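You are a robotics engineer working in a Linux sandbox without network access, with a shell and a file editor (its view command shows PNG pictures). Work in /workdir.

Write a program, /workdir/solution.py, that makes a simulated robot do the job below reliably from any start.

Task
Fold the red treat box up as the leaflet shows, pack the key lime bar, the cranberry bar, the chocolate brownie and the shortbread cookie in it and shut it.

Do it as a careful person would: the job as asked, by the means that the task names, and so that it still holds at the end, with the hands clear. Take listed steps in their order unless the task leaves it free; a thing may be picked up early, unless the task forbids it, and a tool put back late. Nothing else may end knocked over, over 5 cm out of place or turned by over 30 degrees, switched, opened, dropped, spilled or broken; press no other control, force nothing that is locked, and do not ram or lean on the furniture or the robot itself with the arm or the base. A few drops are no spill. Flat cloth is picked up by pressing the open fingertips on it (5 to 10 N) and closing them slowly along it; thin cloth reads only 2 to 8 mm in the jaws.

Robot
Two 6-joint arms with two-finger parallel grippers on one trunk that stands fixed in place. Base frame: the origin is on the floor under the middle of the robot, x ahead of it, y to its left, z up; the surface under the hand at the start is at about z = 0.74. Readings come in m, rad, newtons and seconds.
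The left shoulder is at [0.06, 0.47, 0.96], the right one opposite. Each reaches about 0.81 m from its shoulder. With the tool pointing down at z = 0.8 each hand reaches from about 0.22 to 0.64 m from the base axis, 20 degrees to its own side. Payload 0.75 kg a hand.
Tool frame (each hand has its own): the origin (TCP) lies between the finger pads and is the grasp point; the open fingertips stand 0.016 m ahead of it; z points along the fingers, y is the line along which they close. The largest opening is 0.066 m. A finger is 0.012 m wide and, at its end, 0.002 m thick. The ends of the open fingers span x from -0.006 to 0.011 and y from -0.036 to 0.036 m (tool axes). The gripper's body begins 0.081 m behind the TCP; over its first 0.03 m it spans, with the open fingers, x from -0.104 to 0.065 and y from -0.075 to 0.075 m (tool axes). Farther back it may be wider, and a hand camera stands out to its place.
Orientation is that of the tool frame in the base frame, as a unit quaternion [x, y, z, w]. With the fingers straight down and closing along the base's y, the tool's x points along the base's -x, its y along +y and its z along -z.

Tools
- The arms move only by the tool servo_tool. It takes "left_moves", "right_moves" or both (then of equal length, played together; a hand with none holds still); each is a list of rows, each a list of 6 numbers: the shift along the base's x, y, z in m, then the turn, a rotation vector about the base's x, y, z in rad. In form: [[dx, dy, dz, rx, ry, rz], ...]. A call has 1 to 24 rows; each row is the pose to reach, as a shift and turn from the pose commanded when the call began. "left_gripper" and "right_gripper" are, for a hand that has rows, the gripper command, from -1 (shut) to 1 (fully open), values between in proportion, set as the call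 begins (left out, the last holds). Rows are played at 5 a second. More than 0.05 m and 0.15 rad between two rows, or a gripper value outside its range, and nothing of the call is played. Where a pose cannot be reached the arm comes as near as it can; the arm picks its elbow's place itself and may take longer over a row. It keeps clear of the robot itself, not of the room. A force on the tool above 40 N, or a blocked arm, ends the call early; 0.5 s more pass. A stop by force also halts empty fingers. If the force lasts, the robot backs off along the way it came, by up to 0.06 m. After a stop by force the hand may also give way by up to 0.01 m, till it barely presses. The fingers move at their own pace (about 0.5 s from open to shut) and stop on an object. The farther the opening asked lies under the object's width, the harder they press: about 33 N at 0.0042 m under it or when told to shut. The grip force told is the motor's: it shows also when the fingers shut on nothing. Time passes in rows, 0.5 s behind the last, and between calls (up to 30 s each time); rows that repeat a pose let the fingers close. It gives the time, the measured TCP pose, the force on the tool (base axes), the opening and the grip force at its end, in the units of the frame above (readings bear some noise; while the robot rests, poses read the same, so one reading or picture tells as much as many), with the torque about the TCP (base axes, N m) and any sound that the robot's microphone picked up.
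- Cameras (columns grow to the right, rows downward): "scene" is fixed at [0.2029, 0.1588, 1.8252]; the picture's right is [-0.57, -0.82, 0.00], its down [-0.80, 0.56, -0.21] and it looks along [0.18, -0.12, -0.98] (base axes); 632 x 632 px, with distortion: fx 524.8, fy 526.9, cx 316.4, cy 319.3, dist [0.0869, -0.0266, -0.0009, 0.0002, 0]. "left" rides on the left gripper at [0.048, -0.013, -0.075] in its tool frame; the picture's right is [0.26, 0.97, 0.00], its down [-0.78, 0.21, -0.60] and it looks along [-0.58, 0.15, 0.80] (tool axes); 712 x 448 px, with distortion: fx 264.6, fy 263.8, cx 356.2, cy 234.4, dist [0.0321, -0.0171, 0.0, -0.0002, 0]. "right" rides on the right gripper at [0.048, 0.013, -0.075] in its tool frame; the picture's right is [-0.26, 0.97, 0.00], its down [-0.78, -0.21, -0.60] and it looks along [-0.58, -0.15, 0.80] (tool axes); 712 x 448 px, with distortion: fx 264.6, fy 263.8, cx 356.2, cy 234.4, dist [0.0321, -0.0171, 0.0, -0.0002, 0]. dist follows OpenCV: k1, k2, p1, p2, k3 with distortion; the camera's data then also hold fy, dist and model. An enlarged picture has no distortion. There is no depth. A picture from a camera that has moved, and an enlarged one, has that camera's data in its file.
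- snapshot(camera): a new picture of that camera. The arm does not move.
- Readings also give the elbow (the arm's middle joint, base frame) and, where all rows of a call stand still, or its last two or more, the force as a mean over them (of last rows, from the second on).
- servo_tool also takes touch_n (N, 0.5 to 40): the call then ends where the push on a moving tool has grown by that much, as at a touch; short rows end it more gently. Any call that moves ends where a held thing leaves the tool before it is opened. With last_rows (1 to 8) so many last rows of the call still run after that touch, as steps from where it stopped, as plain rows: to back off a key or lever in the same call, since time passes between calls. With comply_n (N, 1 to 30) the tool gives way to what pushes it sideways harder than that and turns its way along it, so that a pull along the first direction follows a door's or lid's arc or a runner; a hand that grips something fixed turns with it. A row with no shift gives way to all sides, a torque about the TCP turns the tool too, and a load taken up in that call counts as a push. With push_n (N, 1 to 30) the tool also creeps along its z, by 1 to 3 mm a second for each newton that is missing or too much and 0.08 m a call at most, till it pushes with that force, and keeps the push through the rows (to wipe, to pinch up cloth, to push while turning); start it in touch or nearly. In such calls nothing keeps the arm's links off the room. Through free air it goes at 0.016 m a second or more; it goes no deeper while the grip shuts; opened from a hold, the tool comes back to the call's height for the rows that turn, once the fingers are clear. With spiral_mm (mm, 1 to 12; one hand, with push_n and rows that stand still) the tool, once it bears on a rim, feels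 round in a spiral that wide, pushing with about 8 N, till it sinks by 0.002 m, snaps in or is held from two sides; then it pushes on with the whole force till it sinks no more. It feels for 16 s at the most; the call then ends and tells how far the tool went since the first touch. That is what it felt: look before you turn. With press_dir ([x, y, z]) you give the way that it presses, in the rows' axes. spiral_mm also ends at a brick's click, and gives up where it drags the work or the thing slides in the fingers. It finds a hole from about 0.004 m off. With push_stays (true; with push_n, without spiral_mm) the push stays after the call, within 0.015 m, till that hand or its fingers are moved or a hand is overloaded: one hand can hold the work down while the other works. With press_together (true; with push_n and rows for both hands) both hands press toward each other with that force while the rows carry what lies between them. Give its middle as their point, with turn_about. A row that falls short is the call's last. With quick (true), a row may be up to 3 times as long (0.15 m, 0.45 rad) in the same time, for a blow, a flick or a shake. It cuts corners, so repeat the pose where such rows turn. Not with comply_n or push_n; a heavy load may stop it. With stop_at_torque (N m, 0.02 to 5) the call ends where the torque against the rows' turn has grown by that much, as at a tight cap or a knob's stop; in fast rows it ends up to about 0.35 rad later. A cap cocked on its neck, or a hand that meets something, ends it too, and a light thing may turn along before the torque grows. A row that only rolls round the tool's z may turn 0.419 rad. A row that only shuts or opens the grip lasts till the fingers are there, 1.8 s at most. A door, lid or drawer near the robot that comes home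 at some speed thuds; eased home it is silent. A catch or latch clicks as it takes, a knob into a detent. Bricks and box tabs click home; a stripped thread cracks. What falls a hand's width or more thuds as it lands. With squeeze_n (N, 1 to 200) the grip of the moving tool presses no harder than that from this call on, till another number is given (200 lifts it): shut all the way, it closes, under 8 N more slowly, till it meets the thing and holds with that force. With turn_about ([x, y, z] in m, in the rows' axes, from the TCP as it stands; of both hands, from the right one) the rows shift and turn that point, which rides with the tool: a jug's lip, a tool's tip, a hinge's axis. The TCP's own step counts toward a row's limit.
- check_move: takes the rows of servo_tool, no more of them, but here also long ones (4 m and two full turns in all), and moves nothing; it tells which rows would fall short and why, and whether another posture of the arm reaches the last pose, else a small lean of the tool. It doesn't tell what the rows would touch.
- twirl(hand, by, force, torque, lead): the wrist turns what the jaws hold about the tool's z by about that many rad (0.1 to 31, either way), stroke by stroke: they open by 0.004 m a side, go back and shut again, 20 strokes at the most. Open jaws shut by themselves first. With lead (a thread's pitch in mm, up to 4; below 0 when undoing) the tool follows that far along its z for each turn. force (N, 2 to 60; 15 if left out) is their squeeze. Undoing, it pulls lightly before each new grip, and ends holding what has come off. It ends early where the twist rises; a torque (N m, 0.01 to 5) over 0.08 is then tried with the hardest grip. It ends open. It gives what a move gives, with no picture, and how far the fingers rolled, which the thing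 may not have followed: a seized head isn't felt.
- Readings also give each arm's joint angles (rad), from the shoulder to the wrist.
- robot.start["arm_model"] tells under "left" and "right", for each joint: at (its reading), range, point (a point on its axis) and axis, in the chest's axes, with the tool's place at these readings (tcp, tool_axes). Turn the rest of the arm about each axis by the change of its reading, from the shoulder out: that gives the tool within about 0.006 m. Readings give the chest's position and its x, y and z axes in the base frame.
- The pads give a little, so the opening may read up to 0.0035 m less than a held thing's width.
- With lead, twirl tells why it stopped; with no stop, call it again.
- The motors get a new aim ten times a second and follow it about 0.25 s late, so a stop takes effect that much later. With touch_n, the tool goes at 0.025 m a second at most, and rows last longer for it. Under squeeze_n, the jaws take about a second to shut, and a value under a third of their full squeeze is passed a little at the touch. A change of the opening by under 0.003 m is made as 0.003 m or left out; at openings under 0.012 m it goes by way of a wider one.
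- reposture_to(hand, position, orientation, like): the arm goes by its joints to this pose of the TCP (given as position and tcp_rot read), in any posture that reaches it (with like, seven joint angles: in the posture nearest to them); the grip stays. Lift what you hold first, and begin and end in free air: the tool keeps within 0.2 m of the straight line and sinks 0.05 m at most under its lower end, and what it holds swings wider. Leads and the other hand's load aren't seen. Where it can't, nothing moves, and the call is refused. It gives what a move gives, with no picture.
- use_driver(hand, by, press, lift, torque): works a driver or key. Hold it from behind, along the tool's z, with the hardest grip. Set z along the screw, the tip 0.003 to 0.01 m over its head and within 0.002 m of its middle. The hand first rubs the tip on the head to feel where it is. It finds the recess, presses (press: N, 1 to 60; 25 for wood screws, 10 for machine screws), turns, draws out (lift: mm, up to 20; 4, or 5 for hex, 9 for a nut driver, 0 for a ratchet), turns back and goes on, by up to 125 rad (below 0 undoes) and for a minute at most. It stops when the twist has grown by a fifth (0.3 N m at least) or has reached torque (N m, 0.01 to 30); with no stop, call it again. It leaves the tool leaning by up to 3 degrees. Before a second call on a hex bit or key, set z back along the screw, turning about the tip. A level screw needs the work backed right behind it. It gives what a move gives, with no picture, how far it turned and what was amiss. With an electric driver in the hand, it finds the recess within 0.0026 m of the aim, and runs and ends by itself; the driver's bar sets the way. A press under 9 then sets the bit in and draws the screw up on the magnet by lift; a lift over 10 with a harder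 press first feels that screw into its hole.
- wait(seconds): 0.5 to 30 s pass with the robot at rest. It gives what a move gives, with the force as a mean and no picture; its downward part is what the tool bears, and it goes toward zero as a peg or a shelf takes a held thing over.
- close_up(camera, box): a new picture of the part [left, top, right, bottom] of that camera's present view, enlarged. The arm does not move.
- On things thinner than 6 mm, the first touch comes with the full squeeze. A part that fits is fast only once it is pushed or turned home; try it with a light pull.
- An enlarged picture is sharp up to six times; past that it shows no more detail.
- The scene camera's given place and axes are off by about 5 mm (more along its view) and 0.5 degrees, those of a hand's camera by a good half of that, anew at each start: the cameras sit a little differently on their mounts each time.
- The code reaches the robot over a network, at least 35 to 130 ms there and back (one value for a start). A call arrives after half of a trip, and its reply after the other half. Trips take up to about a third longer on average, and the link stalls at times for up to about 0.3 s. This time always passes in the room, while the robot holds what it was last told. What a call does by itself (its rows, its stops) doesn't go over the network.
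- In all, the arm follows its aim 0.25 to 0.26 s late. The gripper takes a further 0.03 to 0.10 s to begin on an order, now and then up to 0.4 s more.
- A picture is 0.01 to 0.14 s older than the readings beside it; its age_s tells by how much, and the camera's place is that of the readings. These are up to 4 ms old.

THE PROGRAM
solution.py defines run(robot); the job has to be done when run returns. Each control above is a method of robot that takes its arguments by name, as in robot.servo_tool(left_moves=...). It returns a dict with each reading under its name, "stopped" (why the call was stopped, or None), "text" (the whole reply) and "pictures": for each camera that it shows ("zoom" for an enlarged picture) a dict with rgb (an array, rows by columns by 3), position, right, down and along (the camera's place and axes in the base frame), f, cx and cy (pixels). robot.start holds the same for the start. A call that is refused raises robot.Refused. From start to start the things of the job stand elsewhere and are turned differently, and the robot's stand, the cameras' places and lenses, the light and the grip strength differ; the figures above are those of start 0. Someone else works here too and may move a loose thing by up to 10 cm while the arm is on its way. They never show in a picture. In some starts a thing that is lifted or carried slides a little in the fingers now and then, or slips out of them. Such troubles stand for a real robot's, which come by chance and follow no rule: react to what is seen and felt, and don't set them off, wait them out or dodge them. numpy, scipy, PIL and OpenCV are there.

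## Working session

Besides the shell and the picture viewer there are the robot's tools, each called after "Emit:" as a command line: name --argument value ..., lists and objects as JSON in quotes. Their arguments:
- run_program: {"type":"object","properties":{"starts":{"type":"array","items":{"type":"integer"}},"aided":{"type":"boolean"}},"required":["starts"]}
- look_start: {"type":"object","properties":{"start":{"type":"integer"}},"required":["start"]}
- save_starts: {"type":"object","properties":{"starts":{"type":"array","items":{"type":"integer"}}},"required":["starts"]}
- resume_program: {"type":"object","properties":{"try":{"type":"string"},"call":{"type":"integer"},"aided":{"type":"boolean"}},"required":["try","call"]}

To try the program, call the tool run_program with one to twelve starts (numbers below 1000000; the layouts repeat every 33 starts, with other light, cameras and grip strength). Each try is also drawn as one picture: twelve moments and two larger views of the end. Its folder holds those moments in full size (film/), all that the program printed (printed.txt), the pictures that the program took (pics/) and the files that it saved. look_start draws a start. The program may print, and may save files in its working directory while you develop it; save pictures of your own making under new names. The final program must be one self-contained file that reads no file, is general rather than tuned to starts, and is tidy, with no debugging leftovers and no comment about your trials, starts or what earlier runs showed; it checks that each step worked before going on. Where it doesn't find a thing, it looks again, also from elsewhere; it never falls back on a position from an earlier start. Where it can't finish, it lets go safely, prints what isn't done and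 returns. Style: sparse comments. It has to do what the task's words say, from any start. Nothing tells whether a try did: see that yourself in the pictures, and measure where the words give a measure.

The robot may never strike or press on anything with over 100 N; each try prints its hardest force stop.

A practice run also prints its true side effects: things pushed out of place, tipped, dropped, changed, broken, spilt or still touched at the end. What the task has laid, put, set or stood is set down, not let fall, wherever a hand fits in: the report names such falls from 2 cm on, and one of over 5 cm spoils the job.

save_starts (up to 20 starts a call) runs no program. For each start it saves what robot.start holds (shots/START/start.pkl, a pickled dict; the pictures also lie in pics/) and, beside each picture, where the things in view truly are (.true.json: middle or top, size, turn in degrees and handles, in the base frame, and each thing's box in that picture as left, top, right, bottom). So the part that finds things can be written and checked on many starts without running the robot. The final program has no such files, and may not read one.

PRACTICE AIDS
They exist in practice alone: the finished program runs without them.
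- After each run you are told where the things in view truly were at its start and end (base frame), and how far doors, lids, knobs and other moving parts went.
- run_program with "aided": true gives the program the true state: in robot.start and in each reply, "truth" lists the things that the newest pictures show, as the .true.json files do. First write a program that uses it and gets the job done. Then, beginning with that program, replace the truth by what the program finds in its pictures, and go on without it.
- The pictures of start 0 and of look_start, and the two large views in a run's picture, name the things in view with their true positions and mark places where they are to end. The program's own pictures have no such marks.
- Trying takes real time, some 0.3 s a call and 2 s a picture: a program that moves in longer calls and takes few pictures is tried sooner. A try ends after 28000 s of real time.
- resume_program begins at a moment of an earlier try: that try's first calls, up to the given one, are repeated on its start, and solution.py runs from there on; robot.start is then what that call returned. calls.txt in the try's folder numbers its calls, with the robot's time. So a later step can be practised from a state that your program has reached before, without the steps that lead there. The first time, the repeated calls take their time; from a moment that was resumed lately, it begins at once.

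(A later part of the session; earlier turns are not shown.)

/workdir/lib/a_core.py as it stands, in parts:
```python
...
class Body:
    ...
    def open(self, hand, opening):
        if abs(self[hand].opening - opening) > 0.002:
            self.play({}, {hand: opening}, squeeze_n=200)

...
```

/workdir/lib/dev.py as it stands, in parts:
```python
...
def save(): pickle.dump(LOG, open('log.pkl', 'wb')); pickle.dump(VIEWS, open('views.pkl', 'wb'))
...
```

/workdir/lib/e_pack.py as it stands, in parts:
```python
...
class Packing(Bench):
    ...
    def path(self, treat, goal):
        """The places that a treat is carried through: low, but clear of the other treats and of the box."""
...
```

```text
truly, at the start (base frame, m): red treat box middle [0.442, 0.072, 0.741], turned 177.0 degrees; key lime bar middle [0.377, 0.325, 0.749], turned -108.0 degrees; red treat box inside top [0.442, 0.071, 0.743], turned 177.0 degrees; cranberry bar middle [0.671, 0.222, 0.749], turned 104.0 degrees; chocolate brownie middle [0.644, 0.376, 0.749], turned -14.0 degrees; shortbread cookie middle [0.515, -0.324, 0.749], turned -33.0 degrees; red treat box inner wall middle [0.45, 0.232, 0.741], turned to 0.0 degrees (shut 90.0, open 0.0); red treat box wall top middle [0.449, 0.205, 0.741], turned to -0.0 degrees (shut 90.0, open 0.0); red treat box front wall middle [0.448, 0.178, 0.741], turned to -0.0 degrees (shut 90.0, open 0.0); red treat box left front ear middle [0.558, 0.174, 0.741], turned to -0.0 degrees (shut 90.0, open 0.0); red treat box right front ear middle [0.337, 0.185, 0.741], turned to -0.0 degrees (shut 90.0, open 0.0); red treat box right back ear middle [0.326, -0.027, 0.741], turned to 0.0 degrees (shut 90.0, open 0.0); flashlight battery middle [0.546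, 0.58, 0.889], turned -90.0 degrees; red treat box right lid wing middle [0.331, -0.132, 0.741], turned to 0.0 degrees (shut 90.0, open 0.0); red treat box right side middle [0.331, 0.078, 0.741], turned to 0.0 degrees (shut 90.0, open 0.0); red treat box back wall middle [0.436, -0.033, 0.741], turned to -0.0 degrees (shut 90.0, open 0.0)
truly, at the end (base frame, m): red treat box middle [0.418, 0.092, 0.741], turned 178.0 degrees; key lime bar middle [0.452, 0.113, 0.752], turned 85.0 degrees; red treat box inside top [0.417, 0.09, 0.743], turned 178.0 degrees; cranberry bar middle [0.769, 0.24, 0.749], turned 89.0 degrees; chocolate brownie middle [0.644, 0.376, 0.749], turned -14.0 degrees; shortbread cookie middle [0.515, -0.324, 0.749], turned -33.0 degrees; red treat box lid flap middle [0.408, -0.149, 0.876], turned to 68.1 degrees (shut 90.0, open 0.0); red treat box wall top middle [0.421, 0.171, 0.789], turned to 94.7 degrees (shut 90.0, open 0.0); red treat box front wall middle [0.421, 0.174, 0.766], turned to 89.4 degrees (shut 90.0, open 0.0); red treat box right front ear middle [0.363, 0.173, 0.766], turned to 89.6 degrees (shut 90.0, open 0.0); red treat box inner wall middle [0.42, 0.167, 0.765], turned to 84.5 degrees (shut 90.0, open 0.0); red treat box left front ear middle [0.477, 0.168, 0.765], turned to 89.6 degrees (shut 90.0, open 0.0); flashlight battery middle [0.546, 0.58, 0.889], turned -90.0 degrees; red treat box lid middle [0.41, -0.091, 0.813], turned to -0.1 degrees (shut 90.0, open 0.0); red treat box left lid wing middle [0.491, -0.086, 0.83], turned to 96.5 degrees (shut 90.0, open 0.0); red treat box right side middle [0.331, 0.096, 0.766], turned to 89.8 degrees (shut 90.0, open 0.0)
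truly, parts that move: red treat box inner wall turns from 90 (shut) to 0 (open) degrees: 0 at the start, 0 to 109.3 on the way, 84.5 at the end; red treat box wall top turns from 90 (shut) to 0 (open) degrees: -0 at the start, -0 to 98.7 on the way, 94.7 at the end; red treat box front wall turns from 90 (shut) to 0 (open) degrees: -0 at the start, -0.3 to 90.8 on the way, 89.4 at the end; red treat box left front ear turns from 90 (shut) to 0 (open) degrees: -0 at the start, -74 to 147.9 on the way, 89.6 at the end; red treat box right front ear turns from 90 (shut) to 0 (open) degrees: -0 at the start, -45.5 to 151.3 on the way, 89.6 at the end; red treat box right back ear turns from 90 (shut) to 0 (open) degrees: 0 at the start, -45.4 to 154 on the way, 89.2 at the end; red treat box right lid wing turns from 90 (shut) to 0 (open) degrees: 0 at the start, 0 to 162.9 on the way, 96.5 at the end; red treat box right side turns from 90 (shut) to 0 (open) degrees: 0 at the start, 0 to 150.9 on the way, 89.8 at the end
pack the cranberry bar: the cranberry bar is no longer seen in its place
pack the cranberry bar: the cranberry bar cannot be reached
pack the cranberry bar: the cranberry bar cannot be reached
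pack the cranberry bar: the cranberry bar cannot be reached
pack the cranberry bar: the cranberry bar cannot be reached
pack the cranberry bar: the cranberry bar cannot be reached
pack the cranberry bar: the cranberry bar cannot be reached
Stopped: could not pack the cranberry bar. Not done: pack the treats, shut the box.

start 78: the program ran to its end; ended at 2571 s after 1426 calls; force stops 0; side effects: none; picture: runs/075_start78/film.png
truly, at the start (base frame, m): red treat box middle [0.464, 0.074, 0.741], turned 172.0 degrees; key lime bar middle [0.406, 0.33, 0.749], turned 156.0 degrees; red treat box inside top [0.464, 0.072, 0.743], turned 172.0 degrees; cranberry bar middle [0.508, 0.322, 0.749], turned -105.0 degrees; chocolate brownie middle [0.603, 0.339, 0.749], turned 108.0 degrees; shortbread cookie middle [0.582, -0.338, 0.749], turned 141.0 degrees; red treat box right back ear middle [0.34, -0.014, 0.741], turned to 0.0 degrees (shut 90.0, open 0.0); red treat box right lid wing middle [0.335, -0.119, 0.741], turned to 0.0 degrees (shut 90.0, open 0.0); red treat box right front ear middle [0.37, 0.196, 0.741], turned to -0.0 degrees (shut 90.0, open 0.0); red treat box back wall middle [0.449, -0.031, 0.741], turned to -0.0 degrees (shut 90.0, open 0.0); red treat box inner wall middle [0.487, 0.233, 0.741], turned to 0.0 degrees (shut 90.0, open 0.0); red treat box lid middle [0.435, -0.13, 0.741], turned to 0.0 degrees (shut 90.0, open 0.0); red treat box wall top middle [0.483, 0.206, 0.741], turned to -0.0 degrees (shut 90.0, open 0.0); red treat box right side middle [0.355, 0.09, 0.741], turned to 0.0 degrees (shut 90.0, open 0.0); red treat box front wall middle [0.479, 0.179, 0.741], turned to -0.0 degrees (shut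 90.0, open 0.0); red treat box lid flap middle [0.422, -0.225, 0.741], turned to 0.0 degrees (shut 90.0, open 0.0)
truly, at the end (base frame, m): red treat box middle [0.446, 0.073, 0.788], turned 169.0 degrees; key lime bar middle [0.408, 0.368, 0.749], turned 164.0 degrees; red treat box inside top [0.446, 0.071, 0.788], turned 169.0 degrees; cranberry bar middle [0.502, 0.348, 0.749], turned 165.0 degrees; chocolate brownie middle [0.603, 0.339, 0.749], turned 108.0 degrees; shortbread cookie middle [0.582, -0.338, 0.749], turned 141.0 degrees; red treat box right front ear middle [0.4, 0.134, 0.853], turned to 89.6 degrees (shut 90.0, open 0.0); red treat box front wall middle [0.457, 0.125, 0.855], turned to 89.4 degrees (shut 90.0, open 0.0); red treat box wall top middle [0.454, 0.109, 0.872], turned to 94.1 degrees (shut 90.0, open 0.0); red treat box inner wall middle [0.456, 0.12, 0.85], turned to 85.0 degrees (shut 90.0, open 0.0); red treat box left front ear middle [0.512, 0.112, 0.852], turned to 89.6 degrees (shut 90.0, open 0.0); red treat box lid flap middle [0.391, -0.209, 0.746], turned to 14.3 degrees (shut 90.0, open 0.0); red treat box right side middle [0.359, 0.076, 0.808], turned to 89.7 degrees (shut 90.0, open 0.0); flashlight battery middle [0.546, 0.58, 0.889], turned -90.0 degrees; red treat box left lid wing middle [0.507, -0.138, 0.746], turned to 14.2 degrees (shut 90.0, open 0.0); red treat box lid middle [0.409, -0.115, 0.742], turned to -0.1 degrees (shut 90.0, open 0.0)
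truly, parts that move: red treat box right back ear turns from 90 (shut) to 0 (open) degrees: 0 at the start, -31.3 to 158.3 on the way, 91.3 at the end; red treat box right lid wing turns from 90 (shut) to 0 (open) degrees: 0 at the start, 0 to 0.9 on the way, 0.7 at the end; red treat box right front ear turns from 90 (shut) to 0 (open) degrees: -0 at the start, -31.3 to 149 on the way, 89.6 at the end; red treat box back wall turns from 90 (shut) to 0 (open) degrees: -0 at the start, -1.1 to 42 on the way, 34.8 at the end; red treat box inner wall turns from 90 (shut) to 0 (open) degrees: 0 at the start, 0 to 110.8 on the way, 85 at the end; red treat box lid turns from 90 (shut) to 0 (open) degrees: 0 at the start, -1.5 to 13.8 on the way, -0.1 at the end; red treat box wall top turns from 90 (shut) to 0 (open) degrees: -0 at the start, -0.5 to 98.7 on the way, 94.1 at the end; red treat box right side turns from 90 (shut) to 0 (open) degrees: 0 at the start, 0 to 147.5 on the way, 89.7 at the end
the left hand is held up: the left hand cannot reach [ 0.42  -0.058  1.002]
the left hand is held up: the left hand cannot reach [ 0.42  -0.058  1.002]
the left hand is held up: the left hand cannot reach [ 0.42  -0.058  1.002]
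the left hand is held up: the left hand cannot reach [ 0.423 -0.058  1.011]
the left hand is held up: the left hand cannot reach [ 0.423 -0.058  1.011]
the left hand is held up: the left hand cannot reach [ 0.423 -0.058  1.011]
the left hand is held up: the left hand cannot reach [ 0.418 -0.058  1.003]
the left hand is held up: the left hand cannot reach [ 0.418 -0.058  1.003]
the left hand is held up: the left hand cannot reach [ 0.418 -0.058  1.003]
the left hand is held up: the left hand cannot reach [ 0.423 -0.057  1.01 ]
the left hand is held up: the left hand cannot reach [ 0.423 -0.057  1.01 ]
the left hand is held up: the left hand cannot reach [ 0.423 -0.057  1.01 ]
the left hand is held up: the left hand cannot reach [ 0.42  -0.059  1.001]
the left hand is held up: the left hand cannot reach [ 0.42  -0.059  1.001]
the left hand is held up: the left hand cannot reach [ 0.42  -0.059  1.001]
prise up the near wing: could not slide the box into place
prise up the near wing: could not slide the box into place
prise up the near wing: could not slide the box into place
prise up the near wing: could not slide the box into place
prise up the near wing: could not slide the box into place
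prise up the near wing: could not slide the box into place
prise up the near wing: could not slide the box into place
prise up the near wing: could not slide the box into place
Stopped: could not prise up the near wing. Not done: fold the lid's wings and flap, pack the treats, shut the box.

start 79: the program ran to its end; ended at 1012 s after 526 calls; force stops 0; side effects: none; picture: runs/075_start79/film.png
truly, at the start (base frame, m): red treat box middle [0.435, 0.116, 0.741], turned 176.0 degrees; key lime bar middle [0.416, 0.394, 0.749], turned 129.0 degrees; red treat box inside top [0.435, 0.114, 0.743], turned 176.0 degrees; cranberry bar middle [0.659, 0.356, 0.749], turned 47.0 degrees; chocolate brownie middle [0.645, 0.135, 0.749], turned -11.0 degrees; shortbread cookie middle [0.401, -0.267, 0.749], turned -61.0 degrees; red treat box right lid wing middle [0.321, -0.086, 0.741], turned to 0.0 degrees (shut 90.0, open 0.0); red treat box lid middle [0.422, -0.09, 0.741], turned to 0.0 degrees (shut 90.0, open 0.0); red treat box right back ear middle [0.318, 0.018, 0.741], turned to 0.0 degrees (shut 90.0, open 0.0); red treat box inner wall middle [0.446, 0.276, 0.741], turned to 0.0 degrees (shut 90.0, open 0.0); red treat box wall top middle [0.444, 0.249, 0.741], turned to -0.0 degrees (shut 90.0, open 0.0); red treat box back wall middle [0.428, 0.011, 0.741], turned to -0.0 degrees (shut 90.0, open 0.0); red treat box front wall middle [0.442, 0.222, 0.741], turned to -0.0 degrees (shut 90.0, open 0.0); red treat box lid flap middle [0.415, -0.185, 0.741], turned to 0.0 degrees (shut 90.0, open 0.0); red treat box right front ear middle [0.332, 0.231, 0.741], turned to -0.0 degrees (shut 90.0, open 0.0); red treat box left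 lid wing middle [0.522, -0.099, 0.741], turned to 0.0 degrees (shut 90.0, open 0.0)
truly, at the end (base frame, m): red treat box middle [0.42, 0.09, 0.741], turned -178.0 degrees; key lime bar middle [0.456, 0.116, 0.752], turned 91.0 degrees; red treat box inside top [0.42, 0.088, 0.743], turned -178.0 degrees; cranberry bar middle [0.38, 0.117, 0.752], turned -89.0 degrees; chocolate brownie middle [0.453, 0.045, 0.752], turned -88.0 degrees; shortbread cookie middle [0.385, 0.047, 0.752], turned 60.0 degrees; red treat box wall top middle [0.418, 0.168, 0.789], turned to 94.5 degrees (shut 90.0, open 0.0); red treat box front wall middle [0.418, 0.172, 0.766], turned to 89.4 degrees (shut 90.0, open 0.0); red treat box lid flap middle [0.418, 0.16, 0.769], turned to 86.8 degrees (shut 90.0, open 0.0); red treat box right front ear middle [0.36, 0.166, 0.766], turned to 89.6 degrees (shut 90.0, open 0.0); red treat box inner wall middle [0.418, 0.165, 0.765], turned to 84.6 degrees (shut 90.0, open 0.0); red treat box left front ear middle [0.475, 0.17, 0.765], turned to 89.6 degrees (shut 90.0, open 0.0); red treat box lid middle [0.42, 0.083, 0.789], turned to 92.8 degrees (shut 90.0, open 0.0); red treat box right lid wing middle [0.34, 0.083, 0.771], turned to 95.7 degrees (shut 90.0, open 0.0); red treat box right side middle [0.334, 0.087, 0.766], turned to 89.8 degrees (shut 90.0, open 0.0); red treat box left lid wing middle [0.5, 0.089, 0.771], turned to 95.8 degrees (shut 90.0, open 0.0)
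truly, parts that move: red treat box right lid wing turns from 90 (shut) to 0 (open) degrees: 0 at the start, 0 to 161.6 on the way, 95.7 at the end; red treat box lid turns from 90 (shut) to 0 (open) degrees: 0 at the start, -0.9 to 92.8 on the way, 92.8 at the end; red treat box right back ear turns from 90 (shut) to 0 (open) degrees: 0 at the start, -47.8 to 157.2 on the way, 90.2 at the end; red treat box inner wall turns from 90 (shut) to 0 (open) degrees: 0 at the start, 0 to 109.1 on the way, 84.6 at the end; red treat box wall top turns from 90 (shut) to 0 (open) degrees: -0 at the start, -0.9 to 98.7 on the way, 94.5 at the end; red treat box back wall turns from 90 (shut) to 0 (open) degrees: -0 at the start, -1.4 to 90.5 on the way, 87.5 at the end; red treat box front wall turns from 90 (shut) to 0 (open) degrees: -0 at the start, -0.3 to 90.7 on the way, 89.4 at the end; red treat box lid flap turns from 90 (shut) to 0 (open) degrees: 0 at the start, 0 to 119.9 on the way, 86.8 at the end
pack the chocolate brownie: the chocolate brownie is no longer seen in its place
The box is folded, packed and shut.

start 81: the program ran to its end; ended at 967 s after 518 calls; force stops 0; side effects: none; picture: runs/075_start81/film.png
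truly, at the start (base frame, m): red treat box middle [0.404, 0.08, 0.741], turned -179.0 degrees; key lime bar middle [0.393, 0.336, 0.749], turned 65.0 degrees; red treat box inside top [0.404, 0.078, 0.743], turned -179.0 degrees; cranberry bar middle [0.308, 0.42, 0.749], turned 56.0 degrees; chocolate brownie middle [0.677, 0.266, 0.749], turned -150.0 degrees; shortbread cookie middle [0.474, -0.334, 0.749], turned -168.0 degrees; red treat box right lid wing middle [0.308, -0.131, 0.741], turned to 0.0 degrees (shut 90.0, open 0.0); red treat box right back ear middle [0.296, -0.027, 0.741], turned to 0.0 degrees (shut 90.0, open 0.0); red treat box back wall middle [0.406, -0.026, 0.741], turned to -0.0 degrees (shut 90.0, open 0.0); red treat box lid middle [0.408, -0.126, 0.741], turned to 0.0 degrees (shut 90.0, open 0.0); flashlight battery middle [0.546, 0.58, 0.889], turned -90.0 degrees; red treat box inner wall middle [0.401, 0.24, 0.741], turned to 0.0 degrees (shut 90.0, open 0.0); red treat box lid flap middle [0.41, -0.222, 0.741], turned to 0.0 degrees (shut 90.0, open 0.0); red treat box right side middle [0.294, 0.078, 0.741], turned to 0.0 degrees (shut 90.0, open 0.0); red treat box wall top middle [0.402, 0.213, 0.741], turned to -0.0 degrees (shut 90.0, open 0.0); red treat box left lid wing middle [0.509, -0.127, 0.741], turned to 0.0 degrees (shut 90.0, open 0.0)
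truly, at the end (base frame, m): red treat box middle [0.432, 0.078, 0.741], turned -175.0 degrees; key lime bar middle [0.466, 0.104, 0.752], turned -87.0 degrees; red treat box inside top [0.432, 0.077, 0.743], turned -175.0 degrees; cranberry bar middle [0.391, 0.106, 0.752], turned 96.0 degrees; chocolate brownie middle [0.469, 0.043, 0.752], turned -84.0 degrees; shortbread cookie middle [0.399, 0.037, 0.752], turned -163.0 degrees; red treat box wall top middle [0.425, 0.157, 0.789], turned to 94.6 degrees (shut 90.0, open 0.0); red treat box front wall middle [0.424, 0.16, 0.766], turned to 89.4 degrees (shut 90.0, open 0.0); red treat box lid flap middle [0.426, 0.148, 0.772], turned to 87.5 degrees (shut 90.0, open 0.0); red treat box inner wall middle [0.425, 0.153, 0.765], turned to 84.6 degrees (shut 90.0, open 0.0); red treat box right front ear middle [0.368, 0.151, 0.766], turned to 89.6 degrees (shut 90.0, open 0.0); red treat box left front ear middle [0.481, 0.162, 0.765], turned to 89.6 degrees (shut 90.0, open 0.0); flashlight battery middle [0.546, 0.58, 0.889], turned -90.0 degrees; red treat box lid middle [0.433, 0.071, 0.79], turned to 92.0 degrees (shut 90.0, open 0.0); red treat box right lid wing middle [0.351, 0.067, 0.772], turned to 90.6 degrees (shut 90.0, open 0.0); red treat box left lid wing middle [0.513, 0.082, 0.772], turned to 94.1 degrees (shut 90.0, open 0.0)
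truly, parts that move: red treat box right lid wing turns from 90 (shut) to 0 (open) degrees: 0 at the start, 0 to 159.6 on the way, 90.6 at the end; red treat box right back ear turns from 90 (shut) to 0 (open) degrees: 0 at the start, -55.7 to 158 on the way, 89.4 at the end; red treat box back wall turns from 90 (shut) to 0 (open) degrees: -0 at the start, -0.5 to 90.5 on the way, 87.3 at the end; red treat box lid turns from 90 (shut) to 0 (open) degrees: 0 at the start, -0.6 to 92.5 on the way, 92 at the end; red treat box inner wall turns from 90 (shut) to 0 (open) degrees: 0 at the start, 0 to 110.8 on the way, 84.6 at the end; red treat box lid flap turns from 90 (shut) to 0 (open) degrees: 0 at the start, 0 to 125.2 on the way, 87.5 at the end; red treat box right side turns from 90 (shut) to 0 (open) degrees: 0 at the start, 0 to 153.8 on the way, 89.9 at the end; red treat box wall top turns from 90 (shut) to 0 (open) degrees: -0 at the start, -1.2 to 99 on the way, 94.6 at the end
The box is folded, packed and shut.

start 87: the program ran to its end; ended at 1050 s after 655 calls; force stops 0; side effects: none; picture: runs/075_start87/film.png
truly, at the start (base frame, m): red treat box middle [0.445, 0.084, 0.741], turned -171.0 degrees; key lime bar middle [0.472, 0.388, 0.749], turned -11.0 degrees; red treat box inside top [0.445, 0.082, 0.743], turned -171.0 degrees; cranberry bar middle [0.586, 0.421, 0.749], turned -168.0 degrees; chocolate brownie middle [0.705, 0.269, 0.749], turned -99.0 degrees; shortbread cookie middle [0.501, -0.311, 0.749], turned -157.0 degrees; red treat box inner wall middle [0.421, 0.242, 0.741], turned to 0.0 degrees (shut 90.0, open 0.0); red treat box wall top middle [0.425, 0.216, 0.741], turned to -0.0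 degrees (shut 90.0, open 0.0); red treat box front wall middle [0.429, 0.189, 0.741], turned to -0.0 degrees (shut 90.0, open 0.0); red treat box right back ear middle [0.351, -0.036, 0.741], turned to 0.0 degrees (shut 90.0, open 0.0); red treat box left front ear middle [0.538, 0.207, 0.741], turned to -0.0 degrees (shut 90.0, open 0.0); flashlight battery middle [0.545, 0.661, 0.889], turned -90.0 degrees; red treat box right side middle [0.335, 0.068, 0.741], turned to 0.0 degrees (shut 90.0, open 0.0); red treat box right lid wing middle [0.376, -0.138, 0.741], turned to 0.0 degrees (shut 90.0, open 0.0); red treat box right front ear middle [0.319, 0.174, 0.741], turned to -0.0 degrees (shut 90.0, open 0.0); red treat box back wall middle [0.46, -0.021, 0.741], turned to -0.0 degrees (shut 90.0, open 0.0)
truly, at the end (base frame, m): red treat box middle [0.424, 0.087, 0.741], turned -178.0 degrees; key lime bar middle [0.461, 0.113, 0.752], turned -88.0 degrees; red treat box inside top [0.424, 0.085, 0.743], turned -178.0 degrees; cranberry bar middle [0.387, 0.112, 0.752], turned -91.0 degrees; chocolate brownie middle [0.801, 0.257, 0.749], turned -96.0 degrees; shortbread cookie middle [0.501, -0.311, 0.749], turned -157.0 degrees; red treat box lid flap middle [0.432, -0.152, 0.877], turned to 71.1 degrees (shut 90.0, open 0.0); red treat box wall top middle [0.422, 0.166, 0.789], turned to 94.7 degrees (shut 90.0, open 0.0); red treat box front wall middle [0.422, 0.169, 0.766], turned to 89.5 degrees (shut 90.0, open 0.0); red treat box inner wall middle [0.422, 0.162, 0.765], turned to 84.4 degrees (shut 90.0, open 0.0); red treat box right front ear middle [0.365, 0.164, 0.765], turned to 89.6 degrees (shut 90.0, open 0.0); red treat box left front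 ear middle [0.478, 0.167, 0.765], turned to 89.6 degrees (shut 90.0, open 0.0); red treat box lid middle [0.43, -0.096, 0.814], turned to -0.2 degrees (shut 90.0, open 0.0); red treat box right lid wing middle [0.349, -0.09, 0.831], turned to 94.0 degrees (shut 90.0, open 0.0); red treat box right side middle [0.338, 0.084, 0.766], turned to 91.4 degrees (shut 90.0, open 0.0); red treat box left lid wing middle [0.51, -0.085, 0.831], turned to 95.6 degrees (shut 90.0, open 0.0)
truly, parts that move: red treat box inner wall turns from 90 (shut) to 0 (open) degrees: 0 at the start, 0 to 107.9 on the way, 84.4 at the end; red treat box wall top turns from 90 (shut) to 0 (open) degrees: -0 at the start, -2.5 to 99 on the way, 94.7 at the end; red treat box front wall turns from 90 (shut) to 0 (open) degrees: -0 at the start, -0.8 to 90.7 on the way, 89.5 at the end; red treat box right back ear turns from 90 (shut) to 0 (open) degrees: 0 at the start, -63.1 to 159 on the way, 92 at the end; red treat box left front ear turns from 90 (shut) to 0 (open) degrees: -0 at the start, -72.7 to 148.8 on the way, 89.6 at the end; red treat box right side turns from 90 (shut) to 0 (open) degrees: 0 at the start, 0 to 156.1 on the way, 91.4 at the end; red treat box right lid wing turns from 90 (shut) to 0 (open) degrees: 0 at the start, 0 to 158.7 on the way, 94 at the end; red treat box right front ear turns from 90 (shut) to 0 (open) degrees: -0 at the start, -63.1 to 149.8 on the way, 89.6 at the end
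pack the chocolate brownie: the chocolate brownie is no longer seen in its place
pack the chocolate brownie: the left hand cannot reach [0.761 0.266 0.755]
the left hand is held up: the left hand cannot reach [0.761 0.269 0.755]
the left hand is held up: the left hand cannot reach [0.761 0.269 0.755]
the left hand is held up: the left hand cannot reach [0.761 0.269 0.755]
pack the chocolate brownie: the chocolate brownie cannot be reached
pack the chocolate brownie: the chocolate brownie cannot be reached
pack the chocolate brownie: the chocolate brownie cannot be reached
pack the chocolate brownie: the chocolate brownie cannot be reached
pack the chocolate brownie: the chocolate brownie cannot be reached
pack the chocolate brownie: the chocolate brownie cannot be reached
Stopped: could not pack the chocolate brownie. Not done: pack the treats, shut the box.

start 90: the program ran to its end; ended at 1090 s after 576 calls; force stops 0; side effects: none; picture: runs/075_start90/film.png
truly, at the start (base frame, m): red treat box middle [0.413, 0.057, 0.741], turned 165.0 degrees; key lime bar middle [0.546, 0.358, 0.749], turned 42.0 degrees; red treat box inside top [0.412, 0.055, 0.743], turned 165.0 degrees; cranberry bar middle [0.454, 0.304, 0.749], turned 34.0 degrees; chocolate brownie middle [0.713, 0.329, 0.749], turned 146.0 degrees; shortbread cookie middle [0.453, -0.398, 0.749], turned -180.0 degrees; red treat box lid middle [0.36, -0.143, 0.741], turned to 0.0 degrees (shut 90.0, open 0.0); red treat box back wall middle [0.386, -0.046, 0.741], turned to -0.0 degrees (shut 90.0, open 0.0); red treat box left lid wing middle [0.457, -0.171, 0.741], turned to 0.0 degrees (shut 90.0, open 0.0); red treat box left back ear middle [0.493, -0.073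, 0.741], turned to 0.0 degrees (shut 90.0, open 0.0); red treat box lid flap middle [0.336, -0.236, 0.741], turned to 0.0 degrees (shut 90.0, open 0.0); red treat box right lid wing middle [0.262, -0.12, 0.741], turned to 0.0 degrees (shut 90.0, open 0.0); red treat box right back ear middle [0.279, -0.017, 0.741], turned to 0.0 degrees (shut 90.0, open 0.0); red treat box left side middle [0.52, 0.028, 0.741], turned to 0.0 degrees (shut 90.0, open 0.0); red treat box right front ear middle [0.333, 0.189, 0.741], turned to -0.0 degrees (shut 90.0, open 0.0); red treat box inner wall middle [0.453, 0.211, 0.741], turned to 0.0 degrees (shut 90.0, open 0.0)
truly, at the end (base frame, m): red treat box middle [0.408, 0.093, 0.741], turned -178.0 degrees; key lime bar middle [0.443, 0.124, 0.752], turned 91.0 degrees; red treat box inside top [0.408, 0.091, 0.743], turned -178.0 degrees; cranberry bar middle [0.366, 0.117, 0.752], turned -90.0 degrees; chocolate brownie middle [0.439, 0.053, 0.752], turned -178.0 degrees; red treat box wall top middle [0.405, 0.171, 0.789], turned to 94.5 degrees (shut 90.0, open 0.0); red treat box front wall middle [0.405, 0.175, 0.766], turned to 89.4 degrees (shut 90.0, open 0.0); red treat box inner wall middle [0.406, 0.167, 0.765], turned to 84.6 degrees (shut 90.0, open 0.0); red treat box lid flap middle [0.406, 0.163, 0.768], turned to 86.3 degrees (shut 90.0, open 0.0); red treat box right front ear middle [0.348, 0.169, 0.766], turned to 89.6 degrees (shut 90.0, open 0.0); red treat box left front ear middle [0.462, 0.173, 0.765], turned to 89.6 degrees (shut 90.0, open 0.0); flashlight battery middle [0.546, 0.58, 0.889], turned -90.0 degrees; red treat box lid middle [0.409, 0.086, 0.788], turned to 93.4 degrees (shut 90.0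, open 0.0); red treat box right lid wing middle [0.329, 0.086, 0.77], turned to 98.0 degrees (shut 90.0, open 0.0); red treat box left lid wing middle [0.488, 0.092, 0.77], turned to 96.9 degrees (shut 90.0, open 0.0); red treat box right side middle [0.322, 0.09, 0.766], turned to 89.8 degrees (shut 90.0, open 0.0)
truly, parts that move: red treat box lid turns from 90 (shut) to 0 (open) degrees: 0 at the start, -0.8 to 93.4 on the way, 93.4 at the end; red treat box back wall turns from 90 (shut) to 0 (open) degrees: -0 at the start, -1.3 to 90.5 on the way, 87.5 at the end; red treat box left lid wing turns from 90 (shut) to 0 (open) degrees: 0 at the start, 0 to 163.6 on the way, 96.9 at the end; red treat box left back ear turns from 90 (shut) to 0 (open) degrees: 0 at the start, -71.1 to 154.5 on the way, 89.9 at the end; red treat box lid flap turns from 90 (shut) to 0 (open) degrees: 0 at the start, 0 to 126.6 on the way, 86.3 at the end; red treat box right lid wing turns from 90 (shut) to 0 (open) degrees: 0 at the start, 0 to 165.5 on the way, 98 at the end; red treat box right back ear turns from 90 (shut) to 0 (open) degrees: 0 at the start, -48.3 to 156.3 on the way, 89.6 at the end; red treat box left side turns from 90 (shut) to 0 (open) degrees: 0 at the start, 0 to 158.6 on the way, 91.3 at the end
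The box is folded, packed and shut.

start 93: the program ran to its end; ended at 1018 s after 540 calls; force stops 0; side effects: none; picture: runs/075_start93/film.png
truly, at the start (base frame, m): red treat box middle [0.426, 0.049, 0.741], turned 153.0 degrees; key lime bar middle [0.458, 0.347, 0.749], turned -166.0 degrees; red treat box inside top [0.425, 0.048, 0.743], turned 153.0 degrees; cranberry bar middle [0.375, 0.383, 0.749], turned 85.0 degrees; chocolate brownie middle [0.551, 0.34, 0.749], turned -134.0 degrees; shortbread cookie middle [0.537, -0.326, 0.749], turned -107.0 degrees; red treat box right back ear middle [0.28, 0.005, 0.741], turned to 0.0 degrees (shut 90.0, open 0.0); red treat box right lid wing middle [0.242, -0.092, 0.741], turned to 0.0 degrees (shut 90.0, open 0.0); red treat box back wall middle [0.378, -0.045, 0.741], turned to -0.0 degrees (shut 90.0, open 0.0); red treat box right side middle [0.327, 0.099, 0.741], turned to 0.0 degrees (shut 90.0, open 0.0); red treat box lid middle [0.333, -0.135, 0.741], turned to -0.0 degrees (shut 90.0, open 0.0); red treat box right front ear middle [0.376, 0.195, 0.741], turned to -0.0 degrees (shut 90.0, open 0.0); red treat box lid flap middle [0.29, -0.221, 0.741], turned to 0.0 degrees (shut 90.0, open 0.0); red treat box left back ear middle [0.477, -0.094, 0.741], turned to 0.0 degrees (shut 90.0, open 0.0); red treat box left lid wing middle [0.422, -0.183, 0.741], turned to 0.0 degrees (shut 90.0, open 0.0); red treat box inner wall middle [0.498, 0.192, 0.741], turned to 0.0 degrees (shut 90.0, open 0.0)
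truly, at the end (base frame, m): red treat box middle [0.42, 0.09, 0.741], turned -179.0 degrees; key lime bar middle [0.456, 0.119, 0.752], turned -90.0 degrees; red treat box inside top [0.42, 0.088, 0.743], turned -179.0 degrees; cranberry bar middle [0.38, 0.116, 0.752], turned 92.0 degrees; chocolate brownie middle [0.452, 0.045, 0.752], turned 179.0 degrees; shortbread cookie middle [0.383, 0.05, 0.752], turned -105.0 degrees; red treat box wall top middle [0.419, 0.169, 0.789], turned to 94.6 degrees (shut 90.0, open 0.0); red treat box front wall middle [0.419, 0.172, 0.766], turned to 89.4 degrees (shut 90.0, open 0.0); red treat box lid flap middle [0.419, 0.16, 0.77], turned to 87.1 degrees (shut 90.0, open 0.0); red treat box right front ear middle [0.362, 0.168, 0.766], turned to 89.6 degrees (shut 90.0, open 0.0); red treat box inner wall middle [0.419, 0.165, 0.765], turned to 84.5 degrees (shut 90.0, open 0.0); red treat box left front ear middle [0.476, 0.169, 0.765], turned to 89.6 degrees (shut 90.0, open 0.0); red treat box lid middle [0.42, 0.083, 0.789], turned to 92.5 degrees (shut 90.0, open 0.0); red treat box right lid wing middle [0.339, 0.085, 0.771], turned to 94.5 degrees (shut 90.0, open 0.0); red treat box right side middle [0.333, 0.089, 0.766], turned to 89.8 degrees (shut 90.0, open 0.0); red treat box left lid wing middle [0.5, 0.087, 0.771], turned to 95.7 degrees (shut 90.0, open 0.0)
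truly, parts that move: red treat box right back ear turns from 90 (shut) to 0 (open) degrees: 0 at the start, -45.5 to 157.6 on the way, 90.6 at the end; red treat box right lid wing turns from 90 (shut) to 0 (open) degrees: 0 at the start, 0 to 159.6 on the way, 94.5 at the end; red treat box back wall turns from 90 (shut) to 0 (open) degrees: -0 at the start, -0.5 to 90.5 on the way, 87.5 at the end; red treat box right side turns from 90 (shut) to 0 (open) degrees: 0 at the start, 0 to 150.9 on the way, 89.8 at the end; red treat box lid turns from 90 (shut) to 0 (open) degrees: -0 at the start, -1 to 92.5 on the way, 92.5 at the end; red treat box right front ear turns from 90 (shut) to 0 (open) degrees: -0 at the start, -45.5 to 149.7 on the way, 89.6 at the end; red treat box lid flap turns from 90 (shut) to 0 (open) degrees: 0 at the start, 0 to 122.9 on the way, 87.1 at the end; red treat box left back ear turns from 90 (shut) to 0 (open) degrees: 0 at the start, -62.7 to 153 on the way, 90 at the end
fold the far side up: the left hand cannot reach [0.538 0.11  0.766]
The box is folded, packed and shut.
```

```bash
cd /workdir; ls runs/075_start78 runs/075_start78/pics | head -30; wc -l runs/075_start78/calls.txt; cut -c1-170 runs/075_start78/calls.txt | sed -n 1,5p
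```

```text
runs/075_start78:
calls.txt
film
film.png
pics
printed.txt
solution.py

runs/075_start78/pics:
000_left.json
000_left.png
000_right.json
000_right.png
000_scene.json
000_scene.png
001_scene.json
001_scene.png
002_zoom.json
002_zoom.png
005_scene.json
005_scene.png
006_zoom.json
006_zoom.png
008_left.json
008_left.png
011_left.json
011_left.png
013_left.json
013_left.png
018_left.json
1426 runs/075_start78/calls.txt
1 0.1 s snapshot
2 0.2 s close_up
3 2.8 s reposture_to
4 4.8 s reposture_to
5 4.8 s snapshot
```

View /workdir/runs/075_start78/film.png

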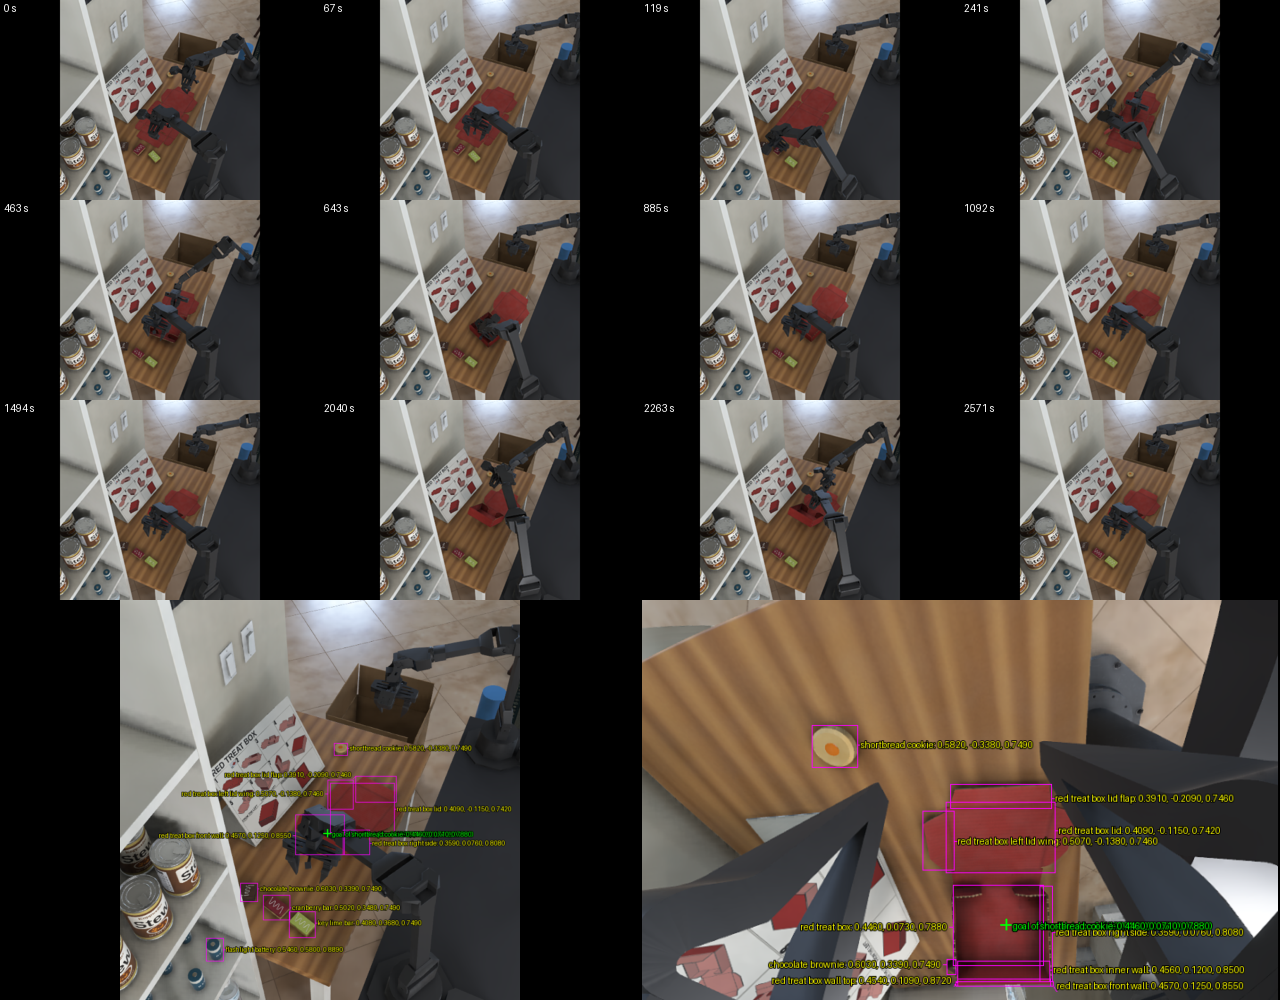

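View /workdir/runs/075_start87/film.png

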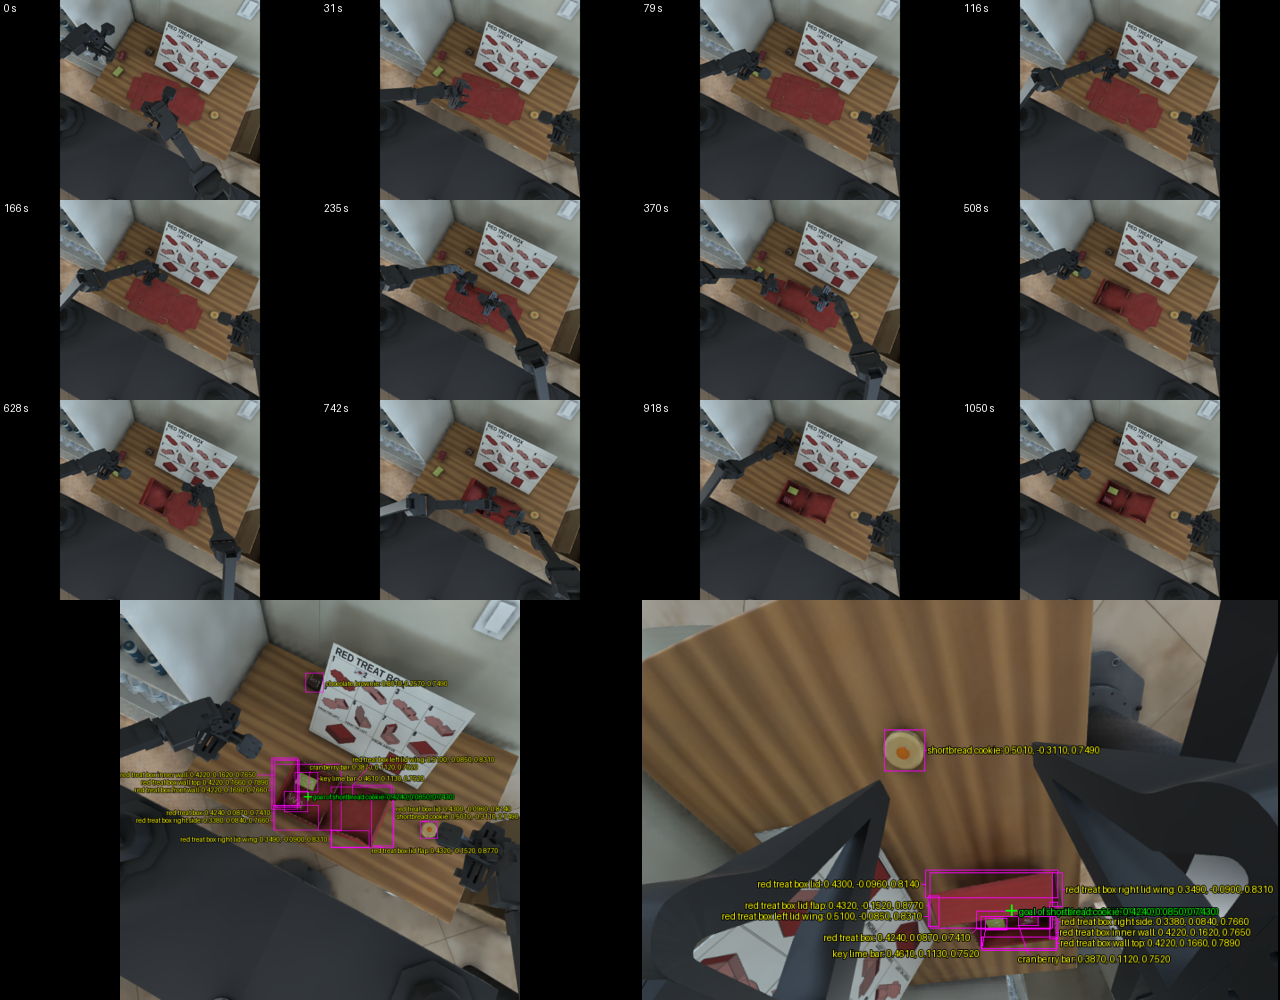

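```bash
cd /workdir; ls -ld --time-style=full-iso runs/075_*/film.png | cut -c30-; cat runs/075_start78/calls.txt | sed -n '330,420p' | tr '\n' ';' | cut -c1-2500
```

```text
408 1970-01-01 00:00:00.000000000 +0000 runs/075_start194/film.png
754 1970-01-01 00:00:00.000000000 +0000 runs/075_start63/film.png
192 1970-01-01 00:00:00.000000000 +0000 runs/075_start66/film.png
185 1970-01-01 00:00:00.000000000 +0000 runs/075_start69/film.png
326 1970-01-01 00:00:00.000000000 +0000 runs/075_start71/film.png
137 1970-01-01 00:00:00.000000000 +0000 runs/075_start73/film.png
203 1970-01-01 00:00:00.000000000 +0000 runs/075_start78/film.png
690 1970-01-01 00:00:00.000000000 +0000 runs/075_start79/film.png
302 1970-01-01 00:00:00.000000000 +0000 runs/075_start81/film.png
054 1970-01-01 00:00:00.000000000 +0000 runs/075_start87/film.png
844 1970-01-01 00:00:00.000000000 +0000 runs/075_start90/film.png
706 1970-01-01 00:00:00.000000000 +0000 runs/075_start93/film.png
330 624.8 s servo_tool;331 626.0 s servo_tool;332 628.3 s reposture_to;333 630.2 s reposture_to;334 631.0 s servo_tool;335 631.1 s snapshot;336 631.2 s snapshot;337 633.6 s servo_tool;338 635.6 s reposture_to;339 637.4 s servo_tool;340 642.8 s servo_tool;341 644.8 s servo_tool;342 646.7 s servo_tool;343 648.6 s reposture_to;344 650.2 s servo_tool;345 651.0 s servo_tool;346 651.1 s snapshot;347 651.4 s snapshot;348 652.9 s servo_tool;349 654.9 s reposture_to;350 656.9 s servo_tool;351 657.7 s servo_tool;352 660.4 s reposture_to;353 662.6 s servo_tool;354 668.0 s servo_tool;355 670.6 s servo_tool;356 676.2 s wait;357 680.2 s servo_tool;358 681.8 s servo_tool;359 683.9 s servo_tool;360 685.9 s reposture_to;361 688.5 s reposture_to;362 689.3 s servo_tool;363 689.4 s snapshot;364 689.5 s snapshot;365 691.3 s servo_tool;366 693.0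 s reposture_to;367 697.6 s servo_tool;368 699.4 s servo_tool;369 701.0 s reposture_to;370 702.2 s servo_tool;371 702.3 s snapshot;372 702.5 s snapshot;373 704.2 s reposture_to;374 706.5 s servo_tool;375 712.6 s servo_tool;376 715.0 s servo_tool;377 716.0 s servo_tool;378 722.1 s servo_tool;379 723.9 s servo_tool;380 726.5 s wait;381 728.5 s servo_tool;382 729.5 s servo_tool;383 731.5 s servo_tool;384 733.1 s reposture_to;385 734.0 s servo_tool;386 734.1 s snapshot;387 734.2 s snapshot;388 736.0 s servo_tool;389 738.0 s reposture_to;390 739.2 s servo_tool;391 742.0 s reposture_to;392 744.6 s servo_tool;393 747.8 s servo_tool;394 749.6 s servo_tool;395 752.1 s reposture_to;396 753.4 s servo_tool;397 753.4 s snapshot;398 753.6 s snapshot;399 755.6 s reposture_to;400 757.9 s servo_tool;401 763.3 s servo_tool;402 765.1 s servo_tool;403 766.1 s servo_tool;404 767.3 s servo_tool;405 769.4 s servo_tool;406 772.0 s wait;407 774.0 s servo_tool;408 775.0 s servo_tool;409 777.0 s servo_tool;410 778.6 s reposture_to;411 779.8 s servo_tool;412 779.9 s snapshot;413 780.0 s snapshot;414 782.8 s reposture_to;415 784.0 s servo_tool;416 786.1 s reposture_to;417 788.9 s servo_tool;418 790.3 s servo_tool;419 792.4 s servo_tool;420 794.8 s servo_tool;
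```

```bash
cd /workdir && awk 'NR>=235 && NR<=336 {printf "%s %s %s; ", $1,$2,substr($4,1,4)}' runs/075_start78/calls.txt; echo; ls runs/075_start78/pics | grep png | awk -F_ '$1>=235 && $1<=470' | tr '\n' ' '; python3 - <<'EOF'
from PIL import Image, ImageDraw
import glob,os
fs=[f for f in sorted(glob.glob('/workdir/runs/075_start78/pics/*_right.png')) if 250<=int(os.path.basename(f).split('_')[0])<=400]
fs=fs[:12]
W=Image.new('RGB',(3*520,4*330))
for i,f in enumerate(fs):
    im=Image.open(f).convert('RGB').resize((520,327)); ImageDraw.Draw(im).text((5,5),os.path.basename(f),fill='yellow'); W.paste(im,(i%3*520,i//3*330))
W.save('/workdir/view/s78.png')
EOF
```

```text
235 431.9 repo; 236 434.1 serv; 237 436.3 repo; 238 438.5 serv; 239 442.7 serv; 240 446.3 wait; 241 448.3 serv; 242 449.9 serv; 243 451.9 repo; 244 454.1 serv; 245 456.0 repo; 246 457.2 serv; 247 457.3 snap; 248 457.4 snap; 249 460.8 serv; 250 462.6 repo; 251 464.9 serv; 252 465.9 serv; 253 468.0 repo; 254 470.1 serv; 255 472.7 wait; 256 474.3 serv; 257 476.0 repo; 258 478.0 serv; 259 480.6 wait; 260 482.2 serv; 261 483.6 serv; 262 485.5 repo; 263 490.1 serv; 264 491.9 serv; 265 493.6 serv; 266 499.2 wait; 267 502.2 serv; 268 503.6 serv; 269 505.4 repo; 270 507.6 serv; 271 509.5 repo; 272 510.7 serv; 273 510.8 snap; 274 510.9 snap; 275 513.1 serv; 276 515.0 repo; 277 517.2 serv; 278 519.2 repo; 279 523.4 serv; 280 524.7 serv; 281 526.2 serv; 282 527.0 serv; 283 528.6 serv; 284 531.2 wait; 285 532.4 serv; 286 533.6 serv; 287 534.8 serv; 288 536.1 serv; 289 538.5 serv; 290 540.5 serv; 291 542.1 serv; 292 543.9 serv; 293 545.7 serv; 294 547.1 serv; 295 548.5 serv; 296 549.4 serv; 297 551.4 serv; 298 553.2 serv; 299 555.5 repo; 300 557.7 serv; 301 559.5 repo; 302 560.7 serv; 303 560.8 snap; 304 561.0 snap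; 305 563.8 repo; 306 566.0 serv; 307 572.3 serv; 308 574.1 serv; 309 574.9 serv; 310 580.9 serv; 311 582.9 serv; 312 585.5 wait; 313 587.3 serv; 314 589.3 serv; 315 591.3 serv; 316 593.7 repo; 317 594.5 serv; 318 594.6 snap; 319 594.7 snap; 320 596.3 serv; 321 598.7 repo; 322 600.7 serv; 323 601.5 serv; 324 603.3 repo; 325 605.5 serv; 326 611.0 serv; 327 613.6 serv; 328 619.1 wait; 329 623.2 serv; 330 624.8 serv; 331 626.0 serv; 332 628.3 repo; 333 630.2 repo; 334 631.0 serv; 335 631.1 snap; 336 631.2 snap; 
255_left.png 256_right.png 272_left.png 273_right.png 288_left.png 289_right.png 316_left.png 317_right.png 348_left.png 349_right.png 364_left.png 365_right.png 382_left.png 383_right.png 394_left.png 395_right.png 412_left.png 413_right.png 420_left.png 421_right.png 436_left.png 437_right.png 447_left.png 448_right.png 463_left.png 464_right.png 
```

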